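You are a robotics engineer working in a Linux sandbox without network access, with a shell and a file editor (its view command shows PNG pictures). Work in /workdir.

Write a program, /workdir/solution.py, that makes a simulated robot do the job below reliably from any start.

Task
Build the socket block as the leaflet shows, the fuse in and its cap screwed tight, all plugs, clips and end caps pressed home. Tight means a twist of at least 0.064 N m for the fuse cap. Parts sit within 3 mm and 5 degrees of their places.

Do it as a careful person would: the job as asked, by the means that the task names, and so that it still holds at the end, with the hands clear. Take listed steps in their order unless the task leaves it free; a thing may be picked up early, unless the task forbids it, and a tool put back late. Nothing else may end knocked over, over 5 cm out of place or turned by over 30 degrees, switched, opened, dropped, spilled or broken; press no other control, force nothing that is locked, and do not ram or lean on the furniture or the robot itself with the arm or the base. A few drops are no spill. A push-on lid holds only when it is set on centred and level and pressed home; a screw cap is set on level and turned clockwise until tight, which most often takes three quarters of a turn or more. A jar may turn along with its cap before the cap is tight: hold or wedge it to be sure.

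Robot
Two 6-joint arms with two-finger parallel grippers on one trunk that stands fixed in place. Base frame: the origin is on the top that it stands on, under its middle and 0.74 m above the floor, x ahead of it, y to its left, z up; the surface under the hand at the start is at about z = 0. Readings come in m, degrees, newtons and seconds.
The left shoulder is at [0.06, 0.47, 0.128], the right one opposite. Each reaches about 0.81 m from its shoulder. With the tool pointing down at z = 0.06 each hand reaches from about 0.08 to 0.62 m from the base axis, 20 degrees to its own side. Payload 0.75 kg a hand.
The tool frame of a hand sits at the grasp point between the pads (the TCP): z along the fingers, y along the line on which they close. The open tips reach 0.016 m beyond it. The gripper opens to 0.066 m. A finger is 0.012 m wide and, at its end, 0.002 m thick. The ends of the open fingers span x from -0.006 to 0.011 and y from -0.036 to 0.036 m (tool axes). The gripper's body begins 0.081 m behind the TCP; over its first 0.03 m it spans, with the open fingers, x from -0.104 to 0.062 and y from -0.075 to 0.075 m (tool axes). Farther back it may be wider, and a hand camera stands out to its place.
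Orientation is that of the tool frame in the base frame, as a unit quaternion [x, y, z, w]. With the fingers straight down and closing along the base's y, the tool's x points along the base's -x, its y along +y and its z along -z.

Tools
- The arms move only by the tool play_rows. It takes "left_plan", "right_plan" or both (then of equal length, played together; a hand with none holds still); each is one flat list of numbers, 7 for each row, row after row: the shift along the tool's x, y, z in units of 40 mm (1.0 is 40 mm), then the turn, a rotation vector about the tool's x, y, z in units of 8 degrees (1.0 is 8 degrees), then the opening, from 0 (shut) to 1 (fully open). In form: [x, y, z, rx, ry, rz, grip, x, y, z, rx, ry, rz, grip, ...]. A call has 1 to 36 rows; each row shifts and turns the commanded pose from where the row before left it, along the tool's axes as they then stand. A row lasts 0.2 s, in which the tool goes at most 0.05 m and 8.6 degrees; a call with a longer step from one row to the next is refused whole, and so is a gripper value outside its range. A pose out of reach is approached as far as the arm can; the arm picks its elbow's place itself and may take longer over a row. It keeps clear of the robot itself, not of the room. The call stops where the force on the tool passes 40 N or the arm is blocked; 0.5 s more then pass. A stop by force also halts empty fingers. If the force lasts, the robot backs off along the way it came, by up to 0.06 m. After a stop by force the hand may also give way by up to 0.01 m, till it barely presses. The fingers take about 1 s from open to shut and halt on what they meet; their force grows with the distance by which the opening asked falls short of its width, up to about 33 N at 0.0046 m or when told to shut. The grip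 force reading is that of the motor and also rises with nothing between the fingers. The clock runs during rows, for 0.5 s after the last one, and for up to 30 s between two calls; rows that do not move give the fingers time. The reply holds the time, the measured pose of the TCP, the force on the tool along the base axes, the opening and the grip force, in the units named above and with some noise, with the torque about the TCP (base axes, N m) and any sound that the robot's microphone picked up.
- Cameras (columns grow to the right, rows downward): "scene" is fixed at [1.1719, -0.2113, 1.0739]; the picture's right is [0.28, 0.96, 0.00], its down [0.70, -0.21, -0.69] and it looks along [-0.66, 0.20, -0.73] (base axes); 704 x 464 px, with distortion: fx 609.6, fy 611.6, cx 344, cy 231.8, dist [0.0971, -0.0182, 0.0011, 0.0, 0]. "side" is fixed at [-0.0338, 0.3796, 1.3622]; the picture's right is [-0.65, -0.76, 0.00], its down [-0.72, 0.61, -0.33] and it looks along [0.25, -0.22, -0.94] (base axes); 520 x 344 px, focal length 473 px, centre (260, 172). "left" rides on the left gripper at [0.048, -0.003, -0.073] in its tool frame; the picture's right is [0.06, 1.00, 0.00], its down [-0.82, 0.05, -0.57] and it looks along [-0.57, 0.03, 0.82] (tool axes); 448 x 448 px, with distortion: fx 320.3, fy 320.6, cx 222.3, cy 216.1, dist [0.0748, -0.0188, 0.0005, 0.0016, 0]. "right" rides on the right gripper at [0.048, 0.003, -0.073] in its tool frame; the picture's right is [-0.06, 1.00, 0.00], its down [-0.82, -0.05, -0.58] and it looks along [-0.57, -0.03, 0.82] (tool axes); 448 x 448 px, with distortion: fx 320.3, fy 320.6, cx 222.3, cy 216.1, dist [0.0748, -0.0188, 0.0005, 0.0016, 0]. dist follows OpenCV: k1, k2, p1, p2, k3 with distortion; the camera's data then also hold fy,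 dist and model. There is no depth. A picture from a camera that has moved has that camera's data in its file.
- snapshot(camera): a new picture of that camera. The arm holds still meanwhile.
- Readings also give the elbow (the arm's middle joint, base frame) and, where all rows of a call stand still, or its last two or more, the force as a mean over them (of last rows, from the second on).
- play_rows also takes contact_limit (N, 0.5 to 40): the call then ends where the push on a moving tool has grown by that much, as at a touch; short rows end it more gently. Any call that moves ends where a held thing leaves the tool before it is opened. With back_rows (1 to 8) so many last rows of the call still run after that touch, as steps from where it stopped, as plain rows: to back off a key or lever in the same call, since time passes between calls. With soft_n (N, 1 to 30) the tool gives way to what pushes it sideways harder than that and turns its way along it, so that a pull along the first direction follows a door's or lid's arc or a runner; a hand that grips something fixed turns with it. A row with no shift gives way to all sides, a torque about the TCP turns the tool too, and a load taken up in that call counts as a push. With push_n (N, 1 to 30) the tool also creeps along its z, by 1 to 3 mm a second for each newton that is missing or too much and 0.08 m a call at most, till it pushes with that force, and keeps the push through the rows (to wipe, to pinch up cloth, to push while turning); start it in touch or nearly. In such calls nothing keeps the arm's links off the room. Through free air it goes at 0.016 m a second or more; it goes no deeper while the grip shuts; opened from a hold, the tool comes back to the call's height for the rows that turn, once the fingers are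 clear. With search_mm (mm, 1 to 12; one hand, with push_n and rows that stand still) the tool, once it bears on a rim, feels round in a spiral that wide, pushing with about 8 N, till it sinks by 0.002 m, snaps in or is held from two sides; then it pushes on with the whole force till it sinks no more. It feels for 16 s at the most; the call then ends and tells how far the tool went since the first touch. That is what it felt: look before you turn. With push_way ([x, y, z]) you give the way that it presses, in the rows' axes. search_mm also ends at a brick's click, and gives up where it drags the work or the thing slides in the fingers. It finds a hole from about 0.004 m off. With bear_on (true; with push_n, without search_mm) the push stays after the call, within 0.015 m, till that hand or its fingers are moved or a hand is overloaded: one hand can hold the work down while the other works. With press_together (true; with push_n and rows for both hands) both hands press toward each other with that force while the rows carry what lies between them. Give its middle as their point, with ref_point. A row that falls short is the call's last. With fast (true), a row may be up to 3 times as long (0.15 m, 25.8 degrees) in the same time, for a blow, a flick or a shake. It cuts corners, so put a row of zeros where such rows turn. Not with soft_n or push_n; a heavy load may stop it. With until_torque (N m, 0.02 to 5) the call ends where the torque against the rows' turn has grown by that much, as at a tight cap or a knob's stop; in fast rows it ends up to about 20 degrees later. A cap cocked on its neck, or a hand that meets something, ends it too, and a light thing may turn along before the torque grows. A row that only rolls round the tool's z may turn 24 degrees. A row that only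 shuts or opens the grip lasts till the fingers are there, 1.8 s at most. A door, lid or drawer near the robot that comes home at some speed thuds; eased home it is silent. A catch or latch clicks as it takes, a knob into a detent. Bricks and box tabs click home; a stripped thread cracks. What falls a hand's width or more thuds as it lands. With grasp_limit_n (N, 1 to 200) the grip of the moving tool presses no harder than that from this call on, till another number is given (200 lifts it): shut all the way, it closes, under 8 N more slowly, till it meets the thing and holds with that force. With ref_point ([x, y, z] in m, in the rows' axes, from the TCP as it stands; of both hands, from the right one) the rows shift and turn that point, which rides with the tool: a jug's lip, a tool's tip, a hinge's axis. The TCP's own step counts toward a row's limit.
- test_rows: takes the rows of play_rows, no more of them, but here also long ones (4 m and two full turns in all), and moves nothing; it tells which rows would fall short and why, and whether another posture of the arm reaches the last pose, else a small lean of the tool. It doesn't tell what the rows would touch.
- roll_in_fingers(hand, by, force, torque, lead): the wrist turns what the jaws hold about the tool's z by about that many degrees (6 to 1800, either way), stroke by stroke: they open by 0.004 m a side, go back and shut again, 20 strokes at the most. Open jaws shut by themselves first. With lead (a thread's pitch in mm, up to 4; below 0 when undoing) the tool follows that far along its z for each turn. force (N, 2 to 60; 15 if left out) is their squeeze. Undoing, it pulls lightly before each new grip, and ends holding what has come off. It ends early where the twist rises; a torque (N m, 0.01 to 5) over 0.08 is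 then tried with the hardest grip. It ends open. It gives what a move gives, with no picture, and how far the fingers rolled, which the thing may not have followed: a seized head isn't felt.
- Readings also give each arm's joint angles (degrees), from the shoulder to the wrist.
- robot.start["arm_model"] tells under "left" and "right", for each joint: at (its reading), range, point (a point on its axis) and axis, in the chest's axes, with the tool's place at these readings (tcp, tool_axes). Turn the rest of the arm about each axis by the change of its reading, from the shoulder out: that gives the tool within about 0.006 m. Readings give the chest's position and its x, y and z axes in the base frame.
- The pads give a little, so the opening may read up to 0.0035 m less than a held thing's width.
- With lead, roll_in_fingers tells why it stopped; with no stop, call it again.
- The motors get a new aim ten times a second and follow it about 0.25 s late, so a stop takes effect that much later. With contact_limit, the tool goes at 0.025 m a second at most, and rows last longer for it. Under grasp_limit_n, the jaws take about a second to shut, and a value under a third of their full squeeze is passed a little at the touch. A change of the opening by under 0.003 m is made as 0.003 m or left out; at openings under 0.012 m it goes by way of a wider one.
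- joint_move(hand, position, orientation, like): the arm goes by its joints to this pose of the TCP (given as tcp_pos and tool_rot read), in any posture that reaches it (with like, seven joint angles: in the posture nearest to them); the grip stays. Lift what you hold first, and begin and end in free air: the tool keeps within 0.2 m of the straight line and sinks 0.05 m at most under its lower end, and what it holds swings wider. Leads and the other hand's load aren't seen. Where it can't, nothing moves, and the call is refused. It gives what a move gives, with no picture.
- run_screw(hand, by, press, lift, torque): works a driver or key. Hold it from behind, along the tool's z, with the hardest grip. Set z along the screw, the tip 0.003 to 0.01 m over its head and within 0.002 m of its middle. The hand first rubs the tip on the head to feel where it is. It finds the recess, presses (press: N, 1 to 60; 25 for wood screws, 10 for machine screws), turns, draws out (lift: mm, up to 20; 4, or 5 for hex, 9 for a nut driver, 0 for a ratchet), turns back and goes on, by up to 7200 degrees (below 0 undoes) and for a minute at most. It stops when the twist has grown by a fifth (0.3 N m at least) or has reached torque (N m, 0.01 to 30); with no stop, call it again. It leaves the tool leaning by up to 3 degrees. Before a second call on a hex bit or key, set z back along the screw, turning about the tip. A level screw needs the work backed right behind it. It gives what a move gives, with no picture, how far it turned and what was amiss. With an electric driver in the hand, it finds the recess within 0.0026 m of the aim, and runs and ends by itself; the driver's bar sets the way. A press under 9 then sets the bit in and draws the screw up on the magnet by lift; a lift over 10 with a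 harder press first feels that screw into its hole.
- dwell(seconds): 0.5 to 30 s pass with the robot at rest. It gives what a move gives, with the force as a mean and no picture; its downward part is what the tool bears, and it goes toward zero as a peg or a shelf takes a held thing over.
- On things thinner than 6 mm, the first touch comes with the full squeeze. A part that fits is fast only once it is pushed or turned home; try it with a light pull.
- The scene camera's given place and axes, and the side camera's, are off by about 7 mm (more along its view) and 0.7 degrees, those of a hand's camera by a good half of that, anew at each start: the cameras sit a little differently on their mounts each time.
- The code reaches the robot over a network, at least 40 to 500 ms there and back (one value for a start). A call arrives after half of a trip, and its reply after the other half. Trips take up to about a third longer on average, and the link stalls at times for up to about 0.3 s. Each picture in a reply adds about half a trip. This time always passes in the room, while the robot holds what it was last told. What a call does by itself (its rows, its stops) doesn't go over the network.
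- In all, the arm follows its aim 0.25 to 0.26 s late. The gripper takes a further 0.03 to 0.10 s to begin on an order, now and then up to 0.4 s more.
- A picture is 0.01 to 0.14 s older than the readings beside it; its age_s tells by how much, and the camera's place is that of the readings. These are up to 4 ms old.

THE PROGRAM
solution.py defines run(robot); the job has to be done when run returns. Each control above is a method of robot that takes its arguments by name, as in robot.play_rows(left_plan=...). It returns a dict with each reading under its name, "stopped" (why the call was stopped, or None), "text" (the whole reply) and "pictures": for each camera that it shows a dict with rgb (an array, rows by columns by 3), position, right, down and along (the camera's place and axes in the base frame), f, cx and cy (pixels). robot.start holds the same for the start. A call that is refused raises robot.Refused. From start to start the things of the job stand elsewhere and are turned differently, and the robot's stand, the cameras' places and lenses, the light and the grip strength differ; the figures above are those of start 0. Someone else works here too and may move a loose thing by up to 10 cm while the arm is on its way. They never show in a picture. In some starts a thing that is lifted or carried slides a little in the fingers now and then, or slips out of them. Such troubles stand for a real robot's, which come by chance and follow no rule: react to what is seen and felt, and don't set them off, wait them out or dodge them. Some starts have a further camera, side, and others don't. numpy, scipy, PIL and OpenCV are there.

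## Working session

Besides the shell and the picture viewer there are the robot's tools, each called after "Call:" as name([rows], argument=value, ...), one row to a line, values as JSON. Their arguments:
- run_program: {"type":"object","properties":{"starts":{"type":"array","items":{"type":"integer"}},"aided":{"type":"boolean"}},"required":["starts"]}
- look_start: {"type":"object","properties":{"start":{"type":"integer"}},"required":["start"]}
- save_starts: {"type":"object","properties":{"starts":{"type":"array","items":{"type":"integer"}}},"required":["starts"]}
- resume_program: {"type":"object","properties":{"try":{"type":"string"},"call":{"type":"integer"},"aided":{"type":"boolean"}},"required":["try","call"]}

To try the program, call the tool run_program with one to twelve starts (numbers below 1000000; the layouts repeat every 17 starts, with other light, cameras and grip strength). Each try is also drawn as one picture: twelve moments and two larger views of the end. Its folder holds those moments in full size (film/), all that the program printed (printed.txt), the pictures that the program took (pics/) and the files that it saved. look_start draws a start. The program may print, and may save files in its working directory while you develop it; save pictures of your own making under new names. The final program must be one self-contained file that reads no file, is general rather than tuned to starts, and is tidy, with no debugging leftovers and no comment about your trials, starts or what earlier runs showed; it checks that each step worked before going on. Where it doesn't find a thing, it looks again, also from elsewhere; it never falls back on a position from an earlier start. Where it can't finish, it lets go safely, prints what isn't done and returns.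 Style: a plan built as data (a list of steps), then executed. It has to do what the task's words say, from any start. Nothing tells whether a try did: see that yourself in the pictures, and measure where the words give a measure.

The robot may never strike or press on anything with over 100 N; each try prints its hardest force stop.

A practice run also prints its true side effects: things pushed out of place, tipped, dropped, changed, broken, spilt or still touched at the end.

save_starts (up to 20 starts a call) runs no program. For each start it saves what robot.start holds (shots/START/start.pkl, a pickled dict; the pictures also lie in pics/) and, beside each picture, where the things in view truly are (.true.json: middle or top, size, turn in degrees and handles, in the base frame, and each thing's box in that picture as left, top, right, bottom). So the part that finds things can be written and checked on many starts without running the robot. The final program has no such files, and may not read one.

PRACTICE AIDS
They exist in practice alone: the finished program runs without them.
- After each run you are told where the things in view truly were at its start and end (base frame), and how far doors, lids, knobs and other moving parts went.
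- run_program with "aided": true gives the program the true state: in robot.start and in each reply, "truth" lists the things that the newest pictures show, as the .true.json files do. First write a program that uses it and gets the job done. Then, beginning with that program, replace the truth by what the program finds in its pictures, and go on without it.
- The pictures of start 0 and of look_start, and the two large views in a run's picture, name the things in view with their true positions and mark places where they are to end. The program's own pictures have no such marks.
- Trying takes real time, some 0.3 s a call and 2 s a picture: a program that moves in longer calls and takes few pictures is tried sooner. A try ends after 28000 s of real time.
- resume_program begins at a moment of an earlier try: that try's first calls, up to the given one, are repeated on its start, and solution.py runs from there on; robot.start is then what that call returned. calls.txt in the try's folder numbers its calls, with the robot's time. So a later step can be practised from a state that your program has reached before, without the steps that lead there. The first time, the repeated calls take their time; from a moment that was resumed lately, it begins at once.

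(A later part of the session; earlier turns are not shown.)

```bash
cd /workdir; cat src/g_find.py
```

```text
# ---------------------------------------------------------------- finding parts

# A tint is (log red/green, log blue/green, log brightness) in a picture that is balanced on the board's wood.
# A colour runs through three tints, from shade to glare, with a spread in hue and one in brightness.
COLOURS = {
    "table": ((-0.1, -0.12, 4.8), (-0.1, -0.11, 5.1), (-0.1, -0.11, 5.25), 0.03, 0.12),
    "board": ((0.24, -0.31, 4.5), (0.23, -0.32, 4.84), (0.22, -0.32, 4.95), 0.03, 0.12),
    "pine": ((0.27, -0.49, 4.12), (0.19, -0.39, 5.08), (0.13, -0.28, 5.3), 0.03, 0.12),
    "metal": ((0.03, -0.05, 4.7), (0, 0, 5.4), (-0.06, 0.09, 5.66), 0.03, 0.12),
    "seam": ((-0.1, -0.11, 4.9), (0.2, -0.3, 4.8), (0.02, -0.04, 5.3), 0.04, 0.25),
    "black": ((0.19, -0.24, 3.56), (0, 0, 4.17), (0.02, -0.02, 4.54), 0.035, 0.2),
    "grey": ((0.07, -0.09, 4.14), (0.02, -0.04, 4.7), (-0.01, 0, 5.12), 0.03, 0.12),
    "white": ((0.08, -0.12, 4.86), (0.01, -0.04, 5.4), (-0.02, 0, 5.55), 0.03, 0.12),
    "cream": ((0.11, -0.24, 4.71), (0.04, -0.14, 5.35), (0.02, -0.1, 5.45), 0.03, 0.2),
    "red": ((1.01, -0.38, 4.04), (0.89, -0.11, 4.8), (0.35, -0.05, 5.11), 0.05, 0.15),
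    "blue": ((-0.16, 0.28, 3.99), (-0.42, 0.43, 4.77), (-0.09, 0.18, 5.05), 0.035, 0.17),
    "green": ((-0.38, -0.49, 3.94), (-0.48, -0.36, 4.74), (-0.17, -0.17, 5.1), 0.04, 0.13),
    "yellow": ((0.22, -1.58, 4.69), (0.17, -1.12, 4.96), (0.14, -0.7, 5.16), 0.035, 0.25),
    "orange": ((0.74, -1.17, 3.86), (0.54, -0.65, 4.49), (0.42, -0.43, 4.9), 0.045, 0.3),
    "purple": ((0.31, 0.18, 4.2), (0.35, 0.52, 4.3), (0.24, 0.47, 4.9), 0.035, 0.16),
    "pink": ((0.56, 0, 4.5), (0.6, 0.13, 4.75), (0.42, 0.16, 5.3), 0.035, 0.14),
    "teal": ((-0.8, -0.08, 4.2), (-0.7, 0, 4.8), (-0.35, -0.01, 5.05), 0.04, 0.16),
}
GROUNDS = ("table", "board", "pine", "metal", "seam")
SEAM, CLUTTER = 4, 5
BINS = np.array([(-1.5, 0.03, 100), (-1.8, 0.03, 90), (2.8, 0.14, 21)])


def tints(rgb):
    rgb = rgb + 8
    return np.log(np.stack([rgb[..., 0] / rgb[..., 1], rgb[..., 2] / rgb[..., 1], rgb.mean(-1)], -1))


@functools.lru_cache(maxsize=None)
def density(colour):
    """How likely each bin is for a colour."""
    grid = np.stack(np.meshgrid(*(lo + step * (np.arange(n) + 0.5) for lo, step, n in BINS), indexing="ij"), -1).reshape(-1, 3)
    shade, plain, glare, hue, brightness = COLOURS[colour]
    sigmas, total = np.array([hue, hue, brightness]), 0
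    for mean in [*np.linspace(shade, plain, 5), *np.linspace(plain, glare, 5)]:
        d2 = (((grid - mean) / sigmas) ** 2).sum(1)
        total = total + (1 + d2 / 8) ** -5.5 + 0.015 * (1 + d2 / 48) ** -5.5
    return (0.1 * total / sigmas.prod()).astype(np.float32)


@functools.lru_cache(maxsize=None)
def evidence_table(colour):
    """From -1 to 1 for each ground and bin: how much a pixel speaks for a part of this colour."""
    own = density(colour)
    rest = 0.15 * np.max([density(c) for c in COLOURS if c != colour and c not in GROUNDS], axis=0) + 1.0
    table, board, pine, metal, seam = (density(ground) for ground in GROUNDS)
    rows = []
    for behind in (table, board + 0.1 * pine, pine + 0.1 * board, metal, seam + 0.3 * (table + board + pine)):
        rows.append((own - 2 * behind - 0.4 * rest) / (own + 2 * behind + rest))
    return np.array(rows + [np.minimum(rows[0], 0.2) * 0.5])


def silhouette(view, solid, mask, value):
    """Paints a solid's outline into the mask."""
    points = solid.points
    if norm(solid.hi - solid.lo) > 120:
        points = np.concatenate([np.linspace(a, b, 12) for a, b in itertools.combinations(points, 2)])
    pixels, depth = view.project(points)
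    pixels = pixels[depth > 12]
    if len(pixels) > 2:
        cv2.fillConvexPoly(mask, cv2.convexHull(np.round(np.clip(pixels, -2000, 2000) * 4).astype(np.int32)), value, cv2.LINE_8, 2)


def paint(view, rail, clutter, white):
    """Notes for each pixel what lies behind it on the bare bench, and its balanced colour; returns the balance."""
    ground = np.full((view.height, view.width), CLUTTER, np.uint8)
    for kind, solids in ((0, [TABLE]), (1, BOARD.solids[:1]), (2, BOARD.solids[1:]), (3, [s.at(rail) for s in RAIL.solids]), (CLUTTER, clutter)):
        for solid in solids:
            silhouette(view, solid, ground, kind)
    sample = view.image[::4, ::4][((ground == 1) & (view.free > 0))[::4, ::4]]
    if len(sample):
        ratios = np.log((sample[:, :2] + 8) / (sample[:, 1:] + 8))
        sample = sample[((ratios > 0.03) & (ratios < 0.7)).all(1)]
    if len(sample) > 60:
        wood = np.median(sample, axis=0)
        share = 1.0 if white is None else len(sample) / (len(sample) + 1500)
        white = wood if white is None else wood ** share * white ** (1 - share)
    if white is not None:
        index = np.clip((tints(view.image * np.float32((150, 118, 84) / white)) - BINS[:, 0]) / BINS[:, 1], 0, BINS[:, 2] - 1).astype(int)
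        view.bins = np.ravel_multi_index(tuple(np.moveaxis(index, -1, 0)), tuple(BINS[:, 2].astype(int))).astype(np.int32)
    view.ground = np.where((cv2.morphologyEx(ground, cv2.MORPH_GRADIENT, np.ones((3, 3))) > 0) & (ground != CLUTTER), SEAM, ground)
    return white


class Evidence:
    """What a view says of one colour, leaving out what known bodies explain."""

    def __init__(self, view, colour, known=()):
        self.view = view
        self.open = view.free.copy()
        for shape, T in (*known, *view.blockers):
            for solid in shape.solids:
                silhouette(view, solid.at(T), self.open, 0)
        raw = evidence_table(colour)[view.ground, view.bins]
        self.map = np.where(self.open > 0, raw, 0).astype(np.float32)
        self.outline = copy.copy(view)
        self.outline.image = cv2.GaussianBlur(np.repeat(100 * (1 + raw[:, :, None]), 3, 2).astype(np.float32), (0, 0), 1.0)

    def seen(self, point, radius):
        """The share of a ball round the point that the picture shows."""
        ring = point + radius * np.array([(0, 0, 0), (1, 0, 0), (-1, 0, 0), (0, 1, 0), (0, -1, 0)]) @ self.view.pose[:3, :3].T
        pixels, depth = self.view.project(ring)
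        return float((self.view.shows(pixels) & (depth > 30)).mean())

    def cover(self, shape, T):
        """The sum of evidence within the body's outline, and the outline's area, in square millimetres."""
        mask = np.zeros(self.map.shape, np.uint8)
        for solid in shape.solids:
            silhouette(self.view, solid.at(T), mask, 1)
        scale = (self.view.project(T[:3, 3])[1] / self.view.f[0]) ** 2
        return scale * float(self.map[mask > 0].sum()), scale * float((mask & self.open).sum())


SEARCH = np.stack(np.meshgrid(np.arange(-280, 330, 4.0), np.arange(-540, 552, 4.0), (8, 18, 30, 46, 75), indexing="ij"), -1)


def likely_spots(kind, evidences, count):
    """Places where several pictures agree on the part's colour, the strongest first."""
    total, weight = np.zeros(SEARCH.shape[:3], np.float32), np.zeros(SEARCH.shape[:3], np.float32)
    radius = 0.5 * np.sort(kind.half)[:2].mean()
    for e in evidences:
        if "search" not in e.view.cache:
            pixels, depth = e.view.project(SEARCH)
            index = np.flatnonzero(e.view.shows(pixels) & (depth > 50) & (depth < 480))
            e.view.cache["search"] = index, pixels.reshape(-1, 2)[index].astype(np.float32), float(np.median(np.r_[depth.ravel()[index], 300]))
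        index, pixels, depth = e.view.cache["search"]
        if len(index):
            blurred = cv2.GaussianBlur(np.dstack([e.map, e.open.astype(np.float32)]), (0, 0), radius * e.view.f[0] / depth)
            values = e.view.sample(pixels, blurred)
            total.ravel()[index] += values[:, 0]
            weight.ravel()[index] += values[:, 1]
    merit = total / (weight + 1.0)
    flat, spots = merit.max(2), []
    for _ in range(count):
        i, j = np.unravel_index(flat.argmax(), flat.shape)
        if flat[i, j] < -0.05 + 0.15 * bool(spots):
            break
        spots.append(SEARCH[i, j, merit[i, j].argmax()])
        cv2.circle(flat, (int(j), int(i)), int((kind.half.max() + 8) / 4), -1, -1)
    return spots


def clearest(evidences, point, radius, count):
    """The pictures that show a place best, from differing sides."""
    rated = [(e.seen(point, radius) ** 2 / norm(e.view.pose[:3, 3] - point), e, unit(e.view.pose[:3, 3] - point)) for e in evidences]
    rated, chosen = [r for r in rated if r[0] > 0.3 / 600], []
    while rated and len(chosen) < count:
        best = max(rated, key=lambda r: r[0] * min([1] + [0.3 + 2 * norm(r[2] - c[2]) for c in chosen]))
        chosen.append(best)
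        rated = [r for r in rated if r is not best]
    return [c[1] for c in chosen]


@functools.lru_cache(maxsize=None)
def box_attitudes():
    """Orientations of a box that differ in outline, and which of them lie flat on a face."""
    ups = [(EX, True), (EY, True), (EZ, True)]
    for k in np.arange(40) + 0.5:
        z, a = k / 40, np.pi * (k * 0.618 % 1)
        ups.append((np.array([np.sqrt(1 - z * z) * np.cos(a), np.sqrt(1 - z * z) * np.sin(a), z]), False))
    for (a, b), tilt in itertools.product(itertools.permutations(np.eye(3), 2), (14, 30)):
        ups.append((np.cos(np.radians(tilt)) * a + np.sin(np.radians(tilt)) * b, False))
    found = [(rot(EZ, yaw) @ axes(up, (0.3, 0.5, 0.8)).T, flat) for up, flat in ups for yaw in (range(0, 180, 10) if flat else range(0, 360, 20))]
    return np.array([f[0] for f in found]), np.array([f[1] for f in found])


def rough_poses(kind, evidences, spot, count):
    """Poses of the part's body near a spot whose outlines best cover its colour in the pictures."""
    turns, flat = box_attitudes()
    pitch = max(1.2, norm(kind.half) / 11)
    inner, outer = int(norm(kind.half) / pitch) + 1, 9
    cells = pitch * np.array(list(itertools.product(range(-inner, inner + 1), repeat=2)), np.float32)
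    offsets = pitch * np.array(list(itertools.product(range(-5, 6), range(-5, 6), range(-5, 6))))
    total = np.zeros((len(turns), len(offsets)), np.float32)
    for e in evidences:
        frame = axes(spot - e.view.pose[:3, 3], EY)
        line = pitch * np.arange(-inner - outer, inner + outer + 1)
        plane = spot + line[:, None, None] * frame[:, 0] + line[None, :, None] * frame[:, 1]
        pixels, depth = e.view.project(plane)
        patch = e.view.sample(pixels, cv2.GaussianBlur(e.map, (0, 0), 0.4 * pitch * e.view.f[0] / depth.mean()))
        windows = np.lib.stride_tricks.sliding_window_view(patch, (2 * inner + 1,) * 2).reshape(-1, len(cells))
        edges = (frame.T @ turns)[:, :2] * kind.half
        normals = np.stack([-edges[:, 1], edges[:, 0]], -1)
        widths = np.abs(normals @ edges).sum(2) + 1e-6
        inside = (np.abs((normals / widths[:, :, None]).astype(np.float32) @ cells.T) <= 1).all(1)
        i, j = np.clip(np.round(offsets @ frame[:, :2] / pitch).astype(int) + outer, 0, 2 * outer).T
        total += (inside.astype(np.float32) @ windows.T)[:, i * (2 * outer + 1) + j]
    lowest = spot[2] + offsets[:, 2] - (np.abs(turns[:, 2]) @ kind.half)[:, None]
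    total = np.where(lowest > -pitch, total * np.where(flat, 1.04, 1.0)[:, None], -np.inf)
    merits, poses = total.max(1), []
    for k in np.argsort(-merits)[:150]:
        boxy = turns[k] * kind.half ** 2 @ turns[k].T
        if all(norm(boxy - other) > 0.12 * norm(kind.half) ** 2 * max(np.ptp(kind.half) / kind.half.max(), 0.1) for other, _ in poses):
            poses.append((boxy, pose(turns[k], spot + offsets[total[k].argmax()])))
        if len(poses) == count:
            break
    return [T for _, T in poses]


LOOSE, FLAT = spread(5, 5, 5, 10, 10, 10), spread(5, 5, 0.1, 0.1, 0.1, 10)
SURE = 10


def mark_contrast(kind, T, view, blockers):
    """How much brighter the bright points of the part's mark are than the dark ones, or 0 where they do not show."""
    points, eye = apply(T, kind.mark.reshape(-1, 3)), view.pose[:3, 3]
    pixels = view.project(points)[0]
    facing = unit(eye - points[0]) @ T[:3, 2] * np.sign(kind.mark[0, 0, 2])
    if facing < 0.3 or not view.shows(pixels).all() or hidden(points, eye, blockers).any():
        return 0.0
    mark, opposite = view.sample(pixels).reshape(2, -1).mean(1) + 8
    return float(np.clip(np.log(mark / opposite), -0.3, 0.3))


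class Sighting:
    """A pose of a part, fitted to pictures and rated by them."""

    def __init__(self, kind, T, evidences, blockers, spans=(3, 2), cov=LOOSE):
        self.kind, self.node = kind, Node(T, cov)
        self.traces = fit([(e.view, Node(e.view.pose), kind.shape, self.node) for e in evidences], spans, blockers)
        self.T = self.node.T
        covers = np.array([e.cover(kind.shape, self.T) for e in evidences])
        self.fill = 0.4 if kind.colour == "metal" else covers[:, 0].sum() / max(covers[:, 1].sum(), 1)
        self.edges = self.node.share
        self.quality = self.fill + 2 * self.edges
        self.merit = self.node.support - 0.4 * self.node.expected + 0.04 * covers[:, 0].sum()
        if kind.mark is not None:
            self.merit += 60 * sum(mark_contrast(kind, self.T, e.view, blockers) for e in evidences)


def outlined(kind, T, evidences, blockers):
    """The pose at which the part's body best follows the border of its colour."""
    node = Node(T, LOOSE)
    fit([(e.outline, Node(e.view.pose), kind.hull, node) for e in evidences], (6, 4, 3), blockers)
    return node


def resting(kind, T):
    """The pose at which the part lies flat on the board or the table, if that is near T."""
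    k = np.abs(T[2, :3]).argmax()
    up = T[:3, k] * np.sign(T[2, k])
    level = min((0.0, BOARD_TOP), key=lambda z: abs(z + kind.half[k] - T[2, 3]))
    if angle_between(up, EZ) < 12 and abs(level + kind.half[k] - T[2, 3]) < 4:
        return pose(rotv(unit(np.cross(up, EZ)) * angle_between(up, EZ)) @ T[:3, :3], (*T[:2, 3], level + kind.half[k]))
    return None


def refined(kind, T, evidences, blockers, spans=(3, 2)):
    """A sighting near T; one that lies flat is preferred where it explains the pictures as well."""
    free = Sighting(kind, T, evidences, blockers, spans)
    flat = resting(kind, free.T)
    if flat is not None:
        flat = Sighting(kind, flat, evidences, blockers, spans, FLAT)
        if flat.merit > free.merit - 0.03 * free.node.expected:
            return flat
    return free


def weigh(kind, merits):
    """The best of the ways round that a part may lie, and its lead over each way as counted from it."""
    best, ways = int(np.argmax(merits)), kind.lookalikes
    others = [next((m for m, S in zip(merits, ways) if kind.agree(ways[best] @ R, S)), -np.inf) for R in ways]
    return best, np.minimum(merits[best] - np.array(others), 2 * SURE)


def is_sure(leads):
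    return np.min(leads[1:], initial=np.inf) >= SURE


def identify(kind, T, evidences, blockers, leads=0):
    """The likeliest way round that the part lies in this place, given the leads of T over the other ways so far."""
    tries = [Sighting(kind, T @ pose(R), evidences, blockers, (4, 3) if np.abs(np.abs(R) @ kind.half - kind.half).max() > 1 else (3,))
             if not kind.stands or R[2, 2] > 0 or abs(T[2, 2]) < 0.8 else None for R in kind.lookalikes]
    best, leads = weigh(kind, np.array([s.merit if s else -np.inf for s in tries]) - leads)
    found = refined(kind, tries[best].T, evidences, blockers)
    found.leads = leads
    return found


def examine(kind, evidences, spot, blockers):
    """The best sighting of a part near a spot."""
    chosen = clearest(evidences, spot, norm(kind.half), 5)
    if len(chosen) < 2:
        return None
    nodes = [outlined(kind, T, chosen, blockers) for T in rough_poses(kind, chosen, spot, 4)]
    best = max(nodes, key=lambda n: sum(e.cover(kind.hull, n.T)[0] for e in chosen) * (0.5 + n.share))
    return identify(kind, best.T, chosen, blockers)


def search(kind, views, known, near=None):
    """The best sighting of a part that is none of the known bodies, or None."""
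    evidences = [Evidence(view, kind.colour, known) for view in views]
    best = None
    for spot in likely_spots(kind, evidences, 4):
        found = examine(kind, evidences, spot, [*known, (BOARD, np.eye(4))])
        if found and (best is None or found.quality > best.quality):
            best = found
        if best and best.quality > 2.1:
            break
    return best
```

```bash
cd /workdir; cat src/h_cell.py src/i_grasp.py
```

```text
# ---------------------------------------------------------------- the work cell: seeing and moving

# Where the left camera looks (x, y) and which way it faces; the right one mirrors that.
SURVEY = ((180, 420, 150), (120, 180, 120), (-120, 180, 90), (0, 180, 60), (-60, 300, 0), (-120, 90, 0), (0, 420, -60),
          (180, 420, -90), (-120, 420, -90), (60, 150, -90), (120, 300, -180))
RAIL_PLAY = np.array([1.6, 1.4, 0.6])


@functools.lru_cache(maxsize=None)
def gripper_skin(width, sweep=0.0):
    """Points on the gripper, and the room that each needs beyond the fingertips'."""
    solids = make_gripper(width, sweep)
    spacings = (4, 13, 4, 13, 22, 18, 40)
    skins = [solid.skin(spacing) for solid, spacing in zip(solids, spacings)]
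    return np.concatenate(skins), np.concatenate([np.full(len(s), min(0.4 * (d - 4), 7)) for s, d in zip(skins, spacings)])


class Part:
    """One part of the kit: T is its pose where it rests, grasp the tool's pose in its frame while it is held.

    leads tells how strongly the pictures so far speak against each other way round that it might lie.
    It is placed once it is in its slot, and fast once it is home there.
    """

    def __init__(self, name):
        self.name, self.kind = name, KINDS[name]
        self.T = self.grasp = self.last = self.carrier = self.place = None
        self.placed = self.fast = False
        self.leads = np.zeros(len(self.kind.lookalikes))
        self.failures, self.retries, self.turned = [], 0, 0

    @property
    def body(self):
        return self.kind.shape, self.T

    def solids(self):
        return [solid.at(self.T) for solid in self.kind.shape.solids]

    def lose(self, T):
        """Notes that the part was last at T and is no longer known to be anywhere."""
        self.last, self.T, self.leads = T[:3, 3], None, 0 * self.leads
        self.placed = self.fast = False


class Cell:
    """Both arms, and what is known of the table."""

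    def __init__(self, robot):
        self.robot = robot
        self.calibration = Calibration(find_base(View(robot.start["pictures"]["scene"])))
        self.arms = [Arm(robot, hand, self.calibration) for hand in HANDS]
        self.arms[0].partner, self.arms[1].partner = self.arms[::-1]
        self.rail = np.eye(4)
        self.parts = []
        self.white = dict.fromkeys(HANDS)
        self.clutter = make_surroundings() + [solid.at(self.calibration.base) for solid in make_robot_feet()]

    def resting(self, but=()):
        return [part for part in self.parts if part.T is not None and part not in but]

    def obstacles(self, arm=None, but=()):
        """All that stands on the table, and the other arm if one is named."""
        solids = BOARD.solids + [solid.at(self.rail) for solid in RAIL.solids] + self.clutter
        return sum((part.solids() for part in self.resting(but)), solids + (arm.partner.solids() if arm else []))

    def bodies(self, but=()):
        """The parts, at rest or in a hand, as (shape, pose)."""
        held = [(arm.held.kind.shape, arm.load) for arm in self.arms if arm.held is not None and arm.held not in but]
        return [part.body for part in self.resting(but)] + held

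    def room(self, arm, path, solids):
        """The clearance of the hand and its load at each of the joint angles."""
        points, pad = gripper_skin(round(max(arm.width, arm.opening)))
        if arm.held is not None:
            load = apply(inv(arm.held.grasp), arm.held.kind.skin)
            points, pad = np.r_[points, load], np.r_[pad, np.zeros(len(load))]
        return np.where(arm.chain.allows(path), (clearance(apply(arm.place(path), points), solids) - pad).min(-1), -1)

    def detours(self, arm, tools, many):
        """Yields stops to go by between two poses of the tool, the plainest first."""
        yield []
        for lift in (25, 60, 110, 170):
            a, b = (arm.solve(shift(z=tools[:, 2, 3].max() + lift - T[2, 3]) @ T) for T in tools)
            yield from ([a], [b], [a, b])
        (a, b), rest = arm.solve(tools @ shift(z=-60)), self.rest(arm)
        yield from ([a], [b], [a, b], [rest], [a, rest], [rest, b], [a, rest, b])
        for steps in np.random.default_rng(0).uniform((-90, -90, 0), (90, 90, 150), (150 * many, 2, 3)):
            yield [arm.solve(shift(*step) @ T @ shift(z=-25)) for step, T in zip(steps, tools)]

    def route(self, arm, goal, margin=14, many=False):
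        """Stops of a free way from the arm's joints to the goal's, or None."""
        solids = self.obstacles(arm)
        ends = np.array([arm.q, goal])
        tools = arm.place(ends)
        wanted = np.minimum(self.room(arm, ends, solids) - 1, margin)
        for vias in self.detours(arm, tools, many):
            stops = [arm.q, *vias, goal]
            if not np.isnan(stops).any():
                path = arm.spaced(stops, 16, 7)
                away = np.linalg.norm(arm.place(path)[:, None, :3, 3] - tools[:, :3, 3], axis=2)
                if (self.room(arm, path, solids) > np.minimum((wanted + 0.15 * away).min(1), margin)).all():
                    return stops
        return None

    def travel(self, arm, goal, still=1):
        """Takes an arm to joint angles through free air; the other arm makes way if it can."""
        if np.isnan(goal).any():
            raise Trouble(f"the {arm.hand} arm does not reach")
        for _ in range(2):
            if arm.calls > 10:
                arm.regain_aim()
            stops, other = self.route(arm, goal), arm.partner
            if stops is None and not other.parked and other.held is None and self.route(other, self.rest(other)):
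                self.park(other)
                stops = self.route(arm, goal)
            stops = stops or self.route(arm, goal, 14, True) or self.route(arm, goal, 5, True)
            if stops is None:
                raise Trouble(f"no free way for the {arm.hand} arm")
            if arm.follow(arm.spaced(stops), still):
                raise Trouble(f"the {arm.hand} arm met something")
            if np.abs(arm.q - goal).max() < 4:
                return
            log("ADRIFT", arm.hand, arm.q - goal)
            arm.calls = np.inf
        raise Trouble(f"the {arm.hand} arm does not get where it is sent")

    def rest(self, arm):
        return np.array([-22.0 * arm.side, -88, 80, 0, 98, 0])

    def park(self, arm):
        if not arm.parked:
            self.travel(arm, self.rest(arm), 0)
            arm.parked = True

    def register(self, view, guess=None, wide=False):
        """Fits the picture's camera to the board and the rail, from what the readings lead one to expect."""
        node, H = self.calibration.camera(view.arm, view.q)
        blockers = self.bodies()
        if wide:
            guess = find_camera(view, node.T, node.cov, [(BOARD, np.eye(4)), (RAIL, self.rail)], blockers).T
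        node.T = node.T if guess is None else guess
        node.rail = Node(self.rail, spread(0.4, 0.4, 0.01, 0.01, 0.01, 0.12))
        fit([(view, node, BOARD, Node(np.eye(4))), (view, node, RAIL, node.rail)], (6, 4, 3, 2), blockers)
        error = gap(node.T, node.prior)
        node.surprise = float(np.sqrt(error @ node.info @ error))
        node.trusted = node.support > 25 and node.share > 0.45 and node.surprise < 6
        return node, H

    def recapture(self, view):
        """Registers a picture on the guess that the board has been pushed; None if that does not explain it."""
        cov = self.calibration.cov.copy()
        self.calibration.loosen(8, 1.0)
        node, H = self.register(view, wide=True)
        log("recapture", node, gap(node.T, node.prior))
        if node.trusted and node.share > 0.6:
            return node, H
        self.calibration.cov = cov
        return None

    def locate(self, view, guess=None):
        """Sets the picture's camera pose, and learns from it."""
        node, H = self.register(view)
        if guess is not None:
            node = max(node, self.register(view, guess)[0], key=lambda n: n.support * n.trusted)
        elif node.expected > 150 and not node.trusted:
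            node, H = self.recapture(view) or (node, H)
        if node.trusted:
            self.calibration.learn(node, H)
        if node.trusted and guess is None and node.rail.share > 0.5:
            x, y, yaw = np.clip(gap(node.rail.T, np.eye(4))[[0, 1, 5]], -RAIL_PLAY, RAIL_PLAY)
            self.rail = shift(x, y) @ turn(EZ, yaw)
        view.node, view.pose = node, node.T if node.trusted else node.prior
        return view

    def develop(self, view):
        self.white[view.arm.hand] = paint(view, self.rail, self.clutter, self.white[view.arm.hand])
        return view

    def calibrate(self, views):
        """Finds the arms' errors from pictures of which no camera pose is known yet, the clearest first."""
        found = [(view, self.register(view, wide=True)[0]) for view in views]
        found.sort(key=lambda pair: -pair[1].share * min(pair[1].support, 300))
        for view, node in found:
            self.locate(view, node.T)
        for _ in range(2):
            self.calibration.forget()
            for view, _ in found:
                self.locate(view, view.pose)

    def sights(self, arm, point, distance, leans):
        """Joint angles that show the point above the fingertips, with the ways that the camera faces and the tool's leans."""
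        ray = apply(arm.mount, distance * unit(np.array([0, -0.28, 1])))
        bearings, leans = np.array(list(itertools.product(range(-180, 180, 10), leans))).T
        T = np.tile(np.eye(4), (len(leans), 1, 1))
        T[:, :3, :3] = spins(2, bearings) @ spins(1, -leans) @ DOWN
        T[:, :3, 3] = point - T[:, :3, :3] @ ray
        q = arm.solve(T)
        reached = ~np.isnan(q).any(1)
        return q[reached], bearings[reached], leans[reached]

    def look_from(self, arm, choices):
        """A picture from the first of these joint angles that is free, or None."""
        solids = self.obstacles(arm)
        for q in itertools.islice((q for q in choices if self.room(arm, q, solids) > 14), 25):
            if self.route(arm, q) is not None:
                self.travel(arm, q, 2)
                return arm.snap()
        return None

    def look(self, arm, point, distance, bearing, lean=0):
        arm.opening = OPEN
        q, bearings, leans = self.sights(arm, np.asarray(point, float), distance, (0, 15, -15, 30, 45))
        return self.look_from(arm, q[np.argsort(np.abs(wrap(bearings - bearing)) + 3 * np.abs(leans - lean))])

    def survey(self):
        """Pictures of the whole table from both hands."""
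        views = []
        for arm in self.arms:
            self.park(arm.partner)
            views += filter(None, [self.look(arm, (x, y * arm.side, BOARD_TOP), 340, bearing * arm.side, -15) for x, y, bearing in SURVEY])
            self.park(arm)
        self.calibrate(views)
        return [self.develop(view) for view in views]

    def find_all(self, parts, views):
        for part in parts:
            found = search(part.kind, views, self.bodies())
            part.T = found.T if found and found.quality > 1.3 else None
        for part in parts:
            if part.T is not None:
                known = self.bodies([part])
                evidences = clearest([Evidence(view, part.kind.colour, known) for view in views], part.T[:3, 3], norm(part.kind.half), 8)
                part.T = identify(part.kind, part.T, evidences, [*known, (BOARD, np.eye(4))]).T


# ---------------------------------------------------------------- grasps and regrasps

TIP, PAD_MIDDLE = 16.0, 3.0
NARROW, SHALLOW = 2.5, 6.5
# The tool's tilt that costs as much as half a hand-over, and the elbow's bend below which a pose costs more.
Needs = collections.namedtuple("Needs", "lean bend")
CASUAL = Needs(60, 0)


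def room_of(tools, widths, sweep, solids, table=True):
    """The clearance of the gripper at each of the poses."""
    out = np.empty(len(tools))
    for width in np.unique(widths):
        points, pad = gripper_skin(float(width), min(sweep, (OPEN - width) / 2))
        chosen = widths == width
        out[chosen] = (clearance(apply(tools[chosen], points), solids, 12, table) - pad).min(-1)
    return out


@functools.lru_cache(maxsize=None)
def grasps_of(kind):
    """The ways to hold a kind of part: the tool's poses in its frame, the widths, and the costs."""
    rows = []
    for k in kind.jaws:
        i, j = (k + 1) % 3, (k + 2) % 3
        middle, width = kind.span(k)
        for angle, flip in itertools.product(range(0, 360, 15), (1, -1)):
            along = np.cos(np.radians(angle)) * np.eye(3)[i] + np.sin(np.radians(angle)) * np.eye(3)[j]
            R = axes(along, flip * np.eye(3)[k])
            length, breadth = (1 / np.abs(R[:, n] / kind.half).max() for n in (2, 0))
            square = angle % 90 == 0
            depths = {length + 3, length + 6} if k == 2 else {min(d, max(2 * length - 3.5, length + 2)) for d in (10, 17, 25)[:3 - kind.stands]}
            depths |= {SHALLOW} if square and k < 2 and length > 12 else set()
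            for depth, aside in itertools.product(depths, (0, breadth - 5.5, 5.5 - breadth) if square and breadth > 8.5 and k < 2 else (0,)):
                place = middle + (depth - length - TIP) * along + (aside - PAD_MIDDLE) * R[:, 0]
                cost = 0.1 * max(0, 17 - depth) + 0.04 * abs(aside) + 0.2 * (not square) + 0.15 * max(0, width / 2 - 25)
                cost += (k == 2) + 3 * (depth == SHALLOW and length > 12)
                rows += [(turn(EZ, spin) @ pose(R, place), width, cost) for spin in (range(0, 180, 30) if kind.is_round else (0,))]
    T, width, cost = (np.array(column) for column in zip(*rows))
    keep = room_of(T, width + 1.2, 0.0, kind.shape.solids, False) > 0.3
    return T[keep], width[keep], cost[keep]


def pinched(kind, grasp):
    """The nearest grasp in which the part lies flat and in the middle between the fingers."""
    P = inv(grasp)
    if kind.is_round:
        P = P @ turn(EZ, heading(P[1, :3]))
    k = np.abs(P[1, :3]).argmax()
    normal = P[:3, k] * np.sign(P[1, k])
    R, middle = rotv(unit(np.cross(normal, EY)) * angle_between(normal, EY)) @ P[:3, :3], kind.span(k)[0]
    return inv(pose(R, apply(P, middle) * (1, 0, 1) - R @ middle))


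def width_of(kind, grasp):
    return kind.span(np.abs(grasp[:3, 1]).argmax())[1]


def posture_cost(q):
    """Grows towards the stretched and the folded arm, the straight wrist and the ends of the rolls; infinite out of reach."""
    cost = (np.maximum(35 - q[..., 2], 0) / 20) ** 2 + (np.maximum(q[..., 2] - 128, 0) / 8) ** 2 + (np.maximum(40 - q[..., 4], 0) / 20) ** 2
    return np.nan_to_num(cost + (q[..., 3] / 110) ** 2 + (q[..., 5] / 200) ** 4, nan=np.inf)


def strain(q, needs):
    """The cost of working with a stretched arm."""
    return (np.nan_to_num(np.maximum(needs.bend - q[..., 2], 0)) / 7) ** 2


@functools.lru_cache(maxsize=None)
def meeting_places():
    turns = Rotation.random(2500, random_state=0).as_matrix()
    return np.array([pose(R, (260 + 40 * (k % 3), 50 * (k // 3 % 3 - 1), 190 + 50 * (k // 9 % 2))) for k, R in enumerate(turns)])


def meeting(cell, holder, grasp, approach):
    """A pose in the air for a held part at which the other arm can take these poses in the part's frame."""
    places, other = cell.calibration.base @ meeting_places(), holder.partner
    own, others = holder.solve(places @ grasp), [other.solve(places @ T) for T in approach]
    cost = posture_cost(own) + posture_cost(holder.solve(places @ grasp @ shift(z=-50))) + sum(posture_cost(q) for q in others)
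    solids = cell.obstacles()
    for k in np.argsort(cost)[:25]:
        if np.isfinite(cost[k]) and all(np.abs(q[k] - others[0][k]).max() < 60 for q in others):
            tools = places[k] @ np.array([grasp, *approach])
            links = holder.solids(own[k])[-2:]
            if (room_of(tools, np.full(len(tools), OPEN), 0.0, solids) > 4.9).all() and \
                    (room_of(tools[1:], np.full(len(approach), OPEN), 0.0, links) > 4.9).all():
                return places[k]
    return None


class Planner:
    """Finds the cheapest chain of grasps that takes a part from where it is to one of the goal poses.

    A station is a pose at which a hand takes or leaves the part. A hold is an arm and a grasp. Stations and
    hand-overs start with hopeful costs and are checked for collisions only once a chain uses them.
    """
    RELAY, HANDOVER = 3.0, 4.0

    def __init__(self, cell, part, goals, needs, later=None):
        self.cell, self.part, self.later = cell, part, later
        self.T, self.width, self.cost = grasps_of(part.kind)
        self.holder = cell.holder(part)
        if self.holder:
            self.T, self.cost = np.r_[self.T, [part.grasp]], np.r_[self.cost, 0]
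            self.width = np.r_[self.width, width_of(part.kind, part.grasp)]
        for failed in part.failures:
            self.cost = self.cost + 3 * (np.linalg.norm(self.T[:, :3, 1:3] - failed[:3, 1:3], axis=(1, 2)) < 0.2)
        self.solids = cell.obstacles(but=[part])
        relays = self.relays()
        self.stations = np.array([*goals, *relays] + ([] if self.holder else [part.T]))
        self.goals, self.rests = slice(len(goals)), slice(len(goals), len(goals) + len(relays))
        self.costs = np.array([self.hope(T, needs if k < len(goals) else CASUAL) for k, T in enumerate(self.stations)])
        self.checked = np.zeros(len(self.stations), bool)
        abreast, facing = (self.T[:, :3, k] @ self.T[:, :3, k].T for k in (1, 2))
        self.passes = np.where(facing < 0.3, self.HANDOVER + 0.8 * facing ** 2 + 0.6 * abreast ** 2 + self.cost[:, None] + self.cost, np.inf)
        self.passes = np.array([self.passes, self.passes], np.float32)
        self.compared = np.zeros(len(self.T), bool)

    def relays(self):
        """Poses on the table between the arms in which the part lies still."""
        kind, base = self.part.kind, self.cell.calibration.base
        ups = [EZ] if kind.stands else [EZ, -EZ] if kind.is_round else [EX, -EX, EY, -EY, -EZ]
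        found = []
        for up, (x, level), aside in itertools.product(ups, ((-74, BOARD_TOP), (-155, 0)), (0, -45, 45)):
            height = np.abs(up) @ kind.half
            if height < 1.9 * np.sort(kind.half * (1 - np.abs(up)))[1]:
                poses = np.array([pose(rot(EZ, yaw) @ axes(up, (1, 1, 1) if kind.is_round else np.roll(up, 1)).T,
                                       (x, base[1, 3] + aside, level + height)) for yaw in range(0, 1 if kind.is_round else 360, 30)])
                room = clearance(apply(poses, kind.skin), self.solids[1:], table=False).min(-1)
                if not (aside and any(norm(T[:3, 3] - (x, base[1, 3], level + height)) < 1 for T in found)):
                    found += list(poses[room > 4])
        return found

    def hope(self, T, needs):
        """The cost of each hold at a station if nothing is in the way."""
        tools = T @ self.T
        tilt = np.degrees(np.arccos(np.clip(-tools[:, 2, 2], -1, 1)))
        hull = np.concatenate([solid.points for solid in make_gripper(20.0)])
        open_ = np.flatnonzero((tilt < 62) & (apply(tools, hull)[..., 2].min(1) > 0.5))
        costs = np.full((2, len(tools)), np.inf, np.float32)
        tools = tools[open_]
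        off_centre = np.linalg.norm(apply(tools, [(PAD_MIDDLE, 0, 8)])[:, 0, :2] - T[:2, 3], axis=1)
        for arm in self.cell.arms:
            q = arm.solve(np.array([tools, shift(z=self.part.kind.tip + 25) @ tools, tools @ shift(z=-35)]))
            jump = np.where(np.abs(q - q[0]).max((0, 2)) < 45, 0, np.inf)
            unfit = strain(q[0], needs) + 2 * (tilt[open_] / needs.lean) ** 2 + 2 * off_centre / needs.lean
            costs[arm.index, open_] = posture_cost(q).max(0) + jump + self.cost[open_] + unfit
        return costs

    def check(self, k):
        open_ = np.flatnonzero(np.isfinite(self.costs[k]).any(0))
        room = room_of(self.stations[k] @ self.T[open_], self.width[open_], NARROW, self.solids)
        if self.later is not None and k < self.goals.stop:
            room = np.minimum(room, room_of(self.later @ self.T[open_], self.width[open_], NARROW, self.solids) - 3.5)
        self.costs[k][:, open_] += np.select([room > 0.3, room > -1.5], [0.8 * np.maximum(3 - room, 0), 10 - 4 * room], np.inf)
        self.checked[k] = True

    def compare(self, g):
        """Checks which grasps leave room for the fingers of this one."""
        open_ = np.flatnonzero(np.isfinite(self.passes[:, g]).any(0) & ~self.compared)
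        if len(open_):
            hand = make_gripper(self.width[g], min(NARROW + 1, (OPEN - self.width[g]) / 2))
            room = room_of(inv(self.T[g]) @ self.T[open_], self.width[open_], NARROW + 1, hand, False)
            extra = np.where(room > 2.0, 0.7 * np.maximum(5.5 - room, 0), np.inf)
            self.passes[:, g, open_] += extra
            self.passes[:, open_, g] += extra
        self.compared[g] = True

    def chain(self):
        """The cheapest chain at the costs known so far: its cost, and its moves as (what, arm, grasp, station or grasp)."""
        levels, rests = [self.costs[self.goals].min(0)], self.costs[self.rests]
        for _ in range(3):
            onward = (rests + levels[-1]).min((1, 2), initial=np.inf)
            by_table = (rests + onward[:, None, None]).min(0, initial=np.inf) + self.RELAY
            levels.append(np.minimum.reduce([levels[-1], by_table, (self.passes + levels[-1][::-1, None, :]).min(2)]))
        if self.holder:
            a, g = self.holder.index, len(self.T) - 1
            total, moves = levels[-1][a, g], []
        else:
            a, g = np.unravel_index((self.costs[-1] + levels[-1]).argmin(), levels[-1].shape)
            total, moves = self.costs[-1, a, g] + levels[-1][a, g], [("pick", a, g, len(self.stations) - 1)]
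        for n in (2, 1, 0):
            if np.isfinite(total) and levels[n + 1][a, g] < levels[n][a, g]:
                passing = self.passes[a, g] + levels[n][1 - a]
                if passing.min() <= levels[n + 1][a, g]:
                    moves.append(("pass", a, g, passing.argmin()))
                    a, g = 1 - a, passing.argmin()
                else:
                    r = self.rests.start + (rests[:, a, g] + (rests + levels[n]).min((1, 2))).argmin()
                    moves.append(("put", a, g, r))
                    a, g = np.unravel_index((self.costs[r] + levels[n]).argmin(), levels[n].shape)
                    moves.append(("pick", a, g, r))
        return total, moves + [("fit", a, g, self.costs[self.goals, a, g].argmin())]

    def direct(self):
        """The cost, the arm and the grasp of the best single hold from where the part rests to the first goal."""
        for k in (0, len(self.stations) - 1):
            self.check(k)
        costs = self.costs[0] + self.costs[-1]
        a, g = np.unravel_index(costs.argmin(), costs.shape)
        return costs[a, g], self.cell.arms[a], self.T[g]

    def plan(self):
        """The cost and the moves, each as (what, arm, the grasp taken or kept, the part's pose); no moves if none works."""
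        if not self.holder:
            self.check(len(self.stations) - 1)
        for _ in range(600):
            total, moves = self.chain()
            if not np.isfinite(total):
                break
            stations = {k for what, _, _, k in moves if what != "pass" and not self.checked[k]}
            pairs = [(g, k) for what, _, g, k in moves if what == "pass" and not (self.compared[g] or self.compared[k])]
            for k in stations:
                self.check(k)
            for g, k in pairs:
                self.compare(g if moves[0][2] == g else k)
            if stations or pairs:
                continue
            out = []
            for what, a, g, k in moves:
                arm = self.cell.arms[a]
                place = meeting(self.cell, arm, self.T[g], [self.T[k], self.T[k] @ shift(z=-60)]) if what == "pass" else self.stations[k]
                if place is None:
                    self.passes[a, g, k] = np.inf
                    break
                out.append((what, arm, self.T[k if what == "pass" else g], place))
            else:
                return total, out
        return np.inf, []
```

```bash
cd /workdir; cat src/j_hands.py
```

```text
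# ---------------------------------------------------------------- handling parts

SNUG = spread(0.8, 0.8, 0.5, 0.7, 0.7, 1.2)
HELD, SLID = spread(1.2, 0.6, 1.0, 0.4, 1.2, 0.4), spread(4, 0.6, 4, 0.5, 8, 0.5)
# Where a fit of a grasp starts: its spread, its penalty, and its shifts and its pitch in the tool's frame.
GRIP_GUESSES = [(HELD, 0, x, 0, 0) for x in (0, 2, -2)] + [(SLID, 4, *start) for start in (
    (0, 0, 0), (4, 0, 0), (-4, 0, 0), (0, 5, 0), (0, -4, 0), (0, 0, 12), (0, 0, -12))]
SWIVELS = [shift(PAD_MIDDLE, 0, 10) @ turn(EY, pitch) @ shift(-PAD_MIDDLE, 0, -10) for pitch in (-80, -60, -40, -25, 25, 40, 60, 80)]


class Hands(Cell):
    """Finds, takes, passes and leaves parts."""

    def watcher(self, point):
        return self.arms[int(point[1] < self.calibration.base[1, 3])]

    def circle(self, point, distance, asides):
        """Yields a growing list of pictures of a place, taken from these sides."""
        arm = self.watcher(point)
        self.park(arm.partner)
        bearing = heading(apply(self.calibration.base, arm.chain.shoulder) - point)
        views = []
        for aside in asides:
            view = self.look(arm, point, distance, bearing + aside)
            if view is not None:
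                views.append(self.develop(self.locate(view)))
                yield views

    def look_round(self, point, distance, asides):
        views = list(self.circle(point, distance, asides))
        return views[-1] if views else []

    def evidence(self, part, views):
        """What the pictures say of a part, and what may hide it."""
        known = self.bodies([part])
        return [Evidence(view, part.kind.colour, known) for view in views], [*known, (BOARD, np.eye(4)), (RAIL, self.rail)]

    def confirm(self, part):
        """Looks closely at where a loose part should be; returns whether it is there."""
        found = None
        for views in self.circle(part.T[:3, 3], 190, (-50, 50, 150, -130)):
            if len(views) > 1:
                evidences, blockers = self.evidence(part, views)
                found = identify(part.kind, part.T, evidences, blockers, np.minimum(part.leads, 1.3 * SURE))
                if found.quality < 1.9:
                    other = search(part.kind, views, self.bodies([part]))
                    found = other if other and other.quality > found.quality + 0.1 else found
                log("confirm", part.name, gap(found.T, part.T), found)
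                if found.quality < 1.2 or found.quality > 1.9 and is_sure(found.leads):
                    break
        shots("confirm", views, [(part.kind.shape, found.T)])
        if found is None or found.quality < 1.45:
            return False
        part.T, part.leads = found.T, found.leads
        return True

    def observe(self, part):
        """Brings the pose of a loose part up to date, and searches for it if it is gone."""
        if part.T is not None:
            if self.confirm(part):
                return
            part.lose(part.T)
        if part.last is not None:
            views = self.look_round(part.last * (1, 1, 0), 330, (-70, 70, 180))
            found = search(part.kind, views, self.bodies())
            log("wide look", part.name, found)
            part.T = found.T if found and found.quality > 1.3 else None
            if part.T is not None and self.confirm(part):
                return
        self.find_loose()
        if part.T is None or not self.confirm(part):
            raise Trouble(f"the {part.name} is nowhere to be seen")

    def find_loose(self):
        loose = [part for part in self.parts if not part.placed and part.name != "fuse"]
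        for part in loose:
            part.T, part.leads = None, 0 * part.leads
        self.find_all(loose, self.survey())

    def carry(self, arm, T):
        """Takes the part in the hand to a pose through free air."""
        self.travel(arm, arm.solve(T @ arm.held.grasp))

    def fit_in_hand(self, part, P, tool, views, guesses=GRIP_GUESSES):
        """The merit and the node of the best pose near P for a part between the fingers of the tool."""
        pad, into_world = apply(tool, (PAD_MIDDLE, 0, 8)), np.kron(np.eye(2), tool[:3, :3])
        blockers, rated = self.bodies([part]), []
        for cov, penalty, x, z, pitch in guesses:
            start = tool @ moved(inv(tool) @ P, np.array([x, 0, z, 0, pitch, 0]))
            node = Node(start, carried(into_world @ cov @ into_world.T, pad, P[:3, 3]), P)
            fit([(view, Node(view.pose), part.kind.shape, node) for view in views], (10, 7, 4, 2) if penalty else (6, 4, 3, 2), blockers)
            error = gap(node.T, P)
            merit = node.support - 0.4 * node.expected - 0.5 * error @ node.info @ error - penalty
            if part.kind.mark is not None:
                merit += 60 * sum(mark_contrast(part.kind, node.T, view, blockers) for view in views)
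            rated.append((merit, node))
        return max(rated, key=lambda pair: pair[0])

    def inspect(self, arm, views, exact=False):
        """Fits the grasp to pictures, the first from the hand's own camera, trying each way round that is still in doubt.

        Unless it is to be exact, a grasp is only changed where the part has clearly slid.
        """
        part, kind = arm.held, arm.held.kind
        tool = views[0].pose @ inv(arm.mount)
        P, width = tool @ inv(part.grasp), width_of(kind, part.grasp)
        fits = []
        for R, lead in zip(kind.lookalikes, part.leads):
            if abs(width_of(kind, R.T @ part.grasp[:3, :3]) - width) > 1.5:
                fits.append((-np.inf, None))
            else:
                fits.append(self.fit_in_hand(part, P @ pose(R), tool, views) if lead < SURE else fits[0])
        best, part.leads = weigh(kind, np.array([merit for merit, _ in fits]) - part.leads)
        fits = [fits[best]]
        if fits[0][1].share < 0.58:
            fits += [self.fit_in_hand(part, tool @ S @ inv(tool) @ fits[0][1].T, tool, views, GRIP_GUESSES[3:8]) for S in SWIVELS]
        node = max(fits, key=lambda pair: pair[0])[1]
        change = gap(node.T, P)
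        if exact or max(norm(change[:3]), norm(change[3:])) > 3:
            part.grasp = inv(node.T) @ (arm.tool if exact else tool)
        log("inspect", len(views), part.name, gap(inv(tool) @ node.T, inv(tool) @ P), f"share {node.share:.2f} of {node.expected:.0f}", f"lead {np.min(part.leads[1:], initial=99):.0f}", f"width {arm.width:.1f}", *[v.node for v in views])
        shots("inspect", views, [(kind.shape, node.T)])

    def watch(self, arm):
        """Pictures of the part in this hand from its own camera and, where it finds a place, from the other."""
        other, shape, P = arm.partner, arm.held.kind.shape, arm.load
        own = unit(P[:3, 3] - (arm.tool @ arm.mount)[:3, 3])
        blockers, rated = [(shape, P), (Hand(arm.width), arm.tool), *self.bodies([arm.held])], []
        for distance in (190, 260, 330):
            for q in self.sights(other, P[:3, 3] - 10 * EZ, distance, (10, 22, 34, 46, 58))[0]:
                eye = (other.place(q) @ other.mount)[:3, 3]
                points, weight, _ = shape.facing(apply(inv(P), eye))
                shown = weight @ ~hidden(apply(P, points), eye, blockers) / weight.sum()
                rated.append((0.5 * posture_cost(q) + 3 * (own @ unit(P[:3, 3] - eye)) ** 2 - 4 * shown + distance / 100, q))
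        side = self.look_from(other, [q for _, q in sorted(rated, key=lambda pair: pair[0])])
        sides = [] if side is None else [self.develop(self.locate(side))]
        return [self.glance(arm), *sides]

    def glance(self, arm):
        return self.develop(self.locate(arm.snap()))

    def sweep_for(self, arm, part, T, width):
        """How far beyond the part's sides the fingers had best open at this pose of the tool."""
        solids = self.obstacles(arm, [part])
        for sweep in (7.0, 5.5, 4.0, 3.2):
            if room_of(T[None], np.array([width]), sweep, solids, False)[0] > 0.45 * sweep:
                return min(sweep, (OPEN - width) / 2)
        return NARROW

    def close_on(self, arm, part, P, grasp, sweep):
        """Slips the open fingers over a part at pose P and shuts them; returns the grasp."""
        T, width = P @ grasp, width_of(part.kind, grasp)
        body = apply(inv(grasp), part.kind.skin)
        mouth = T @ shift(z=min(body[np.abs(body[:, 0] - PAD_MIDDLE) < 12, 2].min() - TIP - 3, -6))
        arm.follow(arm.line(mouth, 20))
        if arm.settle(mouth, min(0.3 * sweep, 1.0), slack=1 + 2 * np.abs(T[:3, 2])):
            arm.follow(arm.line(T, 8))
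            arm.settle(T, 1.0, 3)
        error = gap(T, arm.tool)
        log("at grasp", part.name, error, "sweep", sweep, f"width {arm.width:.1f}")
        if norm(error[:3]) < 3.5:
            arm.grip(0)
            log("closed", f"{arm.width:.1f} of {width:.1f}", gap(T, arm.tool))
            if -3.5 < arm.width - width < 1.5:
                return pinched(part.kind, inv(P) @ arm.tool)
            if part.T is not None and arm.width < 0.75 * width:
                part.lose(P)
            arm.grip(width + 2 * sweep)
        part.failures.append(grasp)
        self.withdraw(arm)
        raise Trouble(f"the {arm.hand} hand did not get the {part.name}")

    def withdraw(self, arm, distance=45):
        arm.follow(arm.line(arm.tool @ shift(z=-distance), 12))

    def take(self, arm, part, grasp):
        """Shuts the fingers on a resting part."""
        self.park(arm.partner)
        T, width = part.T @ grasp, width_of(part.kind, grasp)
        sweep = self.sweep_for(arm, part, T, width)
        arm.opening = max(width + 2 * sweep, 12.5)
        self.travel(arm, next(q for q in (arm.solve(T @ shift(z=-back)) for back in (55, 45, 35, 0)) if not np.isnan(q).any()), 2)
        view = self.glance(arm)
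        found = Sighting(part.kind, part.T, *self.evidence(part, [view]), cov=SNUG)
        log("before grasp", part.name, gap(found.T, part.T), found, view.node)
        shots("before", [view], [(part.kind.shape, found.T)])
        if found.quality < 1.0 and found.node.expected > 12:
            raise Trouble(f"the {part.name} is no longer where it was")
        part.grasp = self.close_on(arm, part, found.T, grasp, sweep)
        part.last, part.T, arm.held = part.T[:3, 3], None, part

    def pick(self, arm, part, grasp):
        self.take(arm, part, grasp)
        for rise in (max(25, 75 - apply(arm.load, part.kind.skin)[:, 2].min()), part.kind.tip + 22):
            if not np.isnan(arm.solve(shift(z=rise) @ arm.tool)).any():
                break
        arm.follow(arm.line(shift(z=rise) @ arm.tool, 10), 1)
        self.inspect(arm, [self.glance(arm)])

    def release(self, arm):
        """Opens the fingers and draws them off the part."""
        part = arm.held
        part.T = arm.load
        arm.grip(arm.width + 1 + 2 * self.sweep_for(arm, part, arm.tool, width_of(part.kind, part.grasp)))
        arm.held = None
        self.withdraw(arm)

    def lower(self, arm, T, height=12):
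        """Sets the part in the hand down at a pose."""
        self.carry(arm, shift(z=height + 18) @ T)
        self.inspect(arm, [self.glance(arm)])
        T = T @ arm.held.grasp
        arm.follow(arm.line(shift(z=2.5) @ T, 12))
        arm.settle(shift(z=2.5) @ T, 0.6, slack=(1, 1, 2.5))
        for force in (0, 2, 4):
            if force == 0 or gap(arm.tool, T)[2] > 0.5:
                arm.follow(arm.line(shift(z=-0.5) @ T), force=-force * EZ)
        log("lowered", arm.held.name, gap(arm.tool, T))

    def put(self, arm, T):
        part = arm.held
        self.park(arm.partner)
        self.lower(arm, T)
        self.release(arm)
        flat = resting(part.kind, part.T)
        part.T = part.T if flat is None else flat

    def meet(self, holder, place, T):
        """Brings the held part to a place in the air, and the other tool to the pose T in the part's frame."""
        other = holder.partner
        self.park(other)
        self.carry(holder, place)
        self.inspect(holder, [self.glance(holder)])
        self.travel(other, other.solve(holder.load @ T), 2)
        return self.glance(other)

    def hand_over(self, giver, grasp, place):
        taker, part = giver.partner, giver.held
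        width = width_of(part.kind, grasp)
        taker.opening = min(width + 2 * (NARROW + 2), OPEN)
        view = self.meet(giver, place, grasp @ shift(z=-60))
        expected = giver.load
        tries = [Node(shift(*offset) @ expected, spread(2, 2, 2, 1.2, 1.2, 1.2), expected) for offset in (np.zeros(3), *3 * view.pose[:3, :2].T, *-3 * view.pose[:3, :2].T)]
        for node in tries:
            fit([(view, Node(view.pose), part.kind.shape, node)], (6, 4, 3, 2))
        seen = max(tries, key=lambda n: n.support - 0.4 * n.expected - norm(gap(n.T, expected)[:3]))
        log("hand over", part.name, gap(seen.T, expected), f"share {seen.share:.2f} of {seen.expected:.0f}", view.node, [round(float(n.share), 2) for n in tries])
        shots("pass", [view], [(part.kind.shape, seen.T)])
        correction = inv(expected) @ seen.T if seen.share > 0.45 else np.eye(4)
        self.close_on(taker, part, expected @ correction, grasp, NARROW + 2)
        grasp = pinched(part.kind, inv(giver.load @ correction) @ taker.tool)
        giver.grip(giver.width + 1 + 2 * (NARROW + 1))
        part.grasp, giver.held, taker.held = grasp, None, part
        self.withdraw(giver, 55)
        self.park(giver)
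        self.inspect(taker, [self.glance(taker)])

    def holder(self, part):
        return next((arm for arm in self.arms if arm.held is part), None)

    def set_aside(self, arm):
        """Puts the part in the hand down as it hangs, on a free place of the table."""
        part, solids = arm.held, self.obstacles()
        self.park(arm.partner)
        height = arm.load[2, 3] - apply(arm.load, part.kind.skin)[:, 2].min()
        places = np.array([pose(rot(EZ, yaw) @ arm.load[:3, :3], (x, y, height + level + 1)) for x, level in ((-160, 0), (-78, BOARD_TOP))
                           for y in range(-300, 301, 50) for yaw in range(0, 360, 30)])
        q = arm.solve(places @ part.grasp)
        cost = posture_cost(q) + posture_cost(arm.solve(shift(z=30) @ places @ part.grasp)) + np.abs(places[:, 1, 3]) / 150
        cost += 0.2 * np.maximum(40 - clearance(places[:, :3, 3] + 30 * EZ, solids, 40), 0)
        for k in np.argsort(cost)[:60]:
            if np.isfinite(cost[k]) and self.room(arm, q[k], solids) > 0.5:
                self.lower(arm, places[k])
                self.release(arm)
                part.lose(part.T)
                return
        raise Trouble(f"no place to put the {part.name} down")

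    def fetch(self, part, goals, needs, later=None):
        """Gets the part into a hand in which it can go to one of the goals; returns that arm and that goal."""
        for _ in range(9):
            if self.holder(part) is None:
                self.observe(part)
            cost, moves = Planner(self, part, goals, needs, later).plan()
            log("plan", part.name, f"{cost:.1f}", [(what, arm.hand, round(angle_between((T @ G)[:3, 2], -EZ))) for what, arm, G, T in moves])
            if not moves and self.holder(part):
                self.set_aside(self.holder(part))
                continue
            if not moves:
                raise Trouble(f"no way to take the {part.name} to its place")
            what, arm, grasp, T = moves[0]
            if what == "fit":
                self.park(arm.partner)
                return arm, T
            if what == "pick":
                self.pick(arm, part, grasp)
            elif what == "put":
                self.put(arm, T)
            else:
                self.hand_over(arm, grasp, T)
        raise Trouble(f"the {part.name} does not come to lie right in a hand")
```

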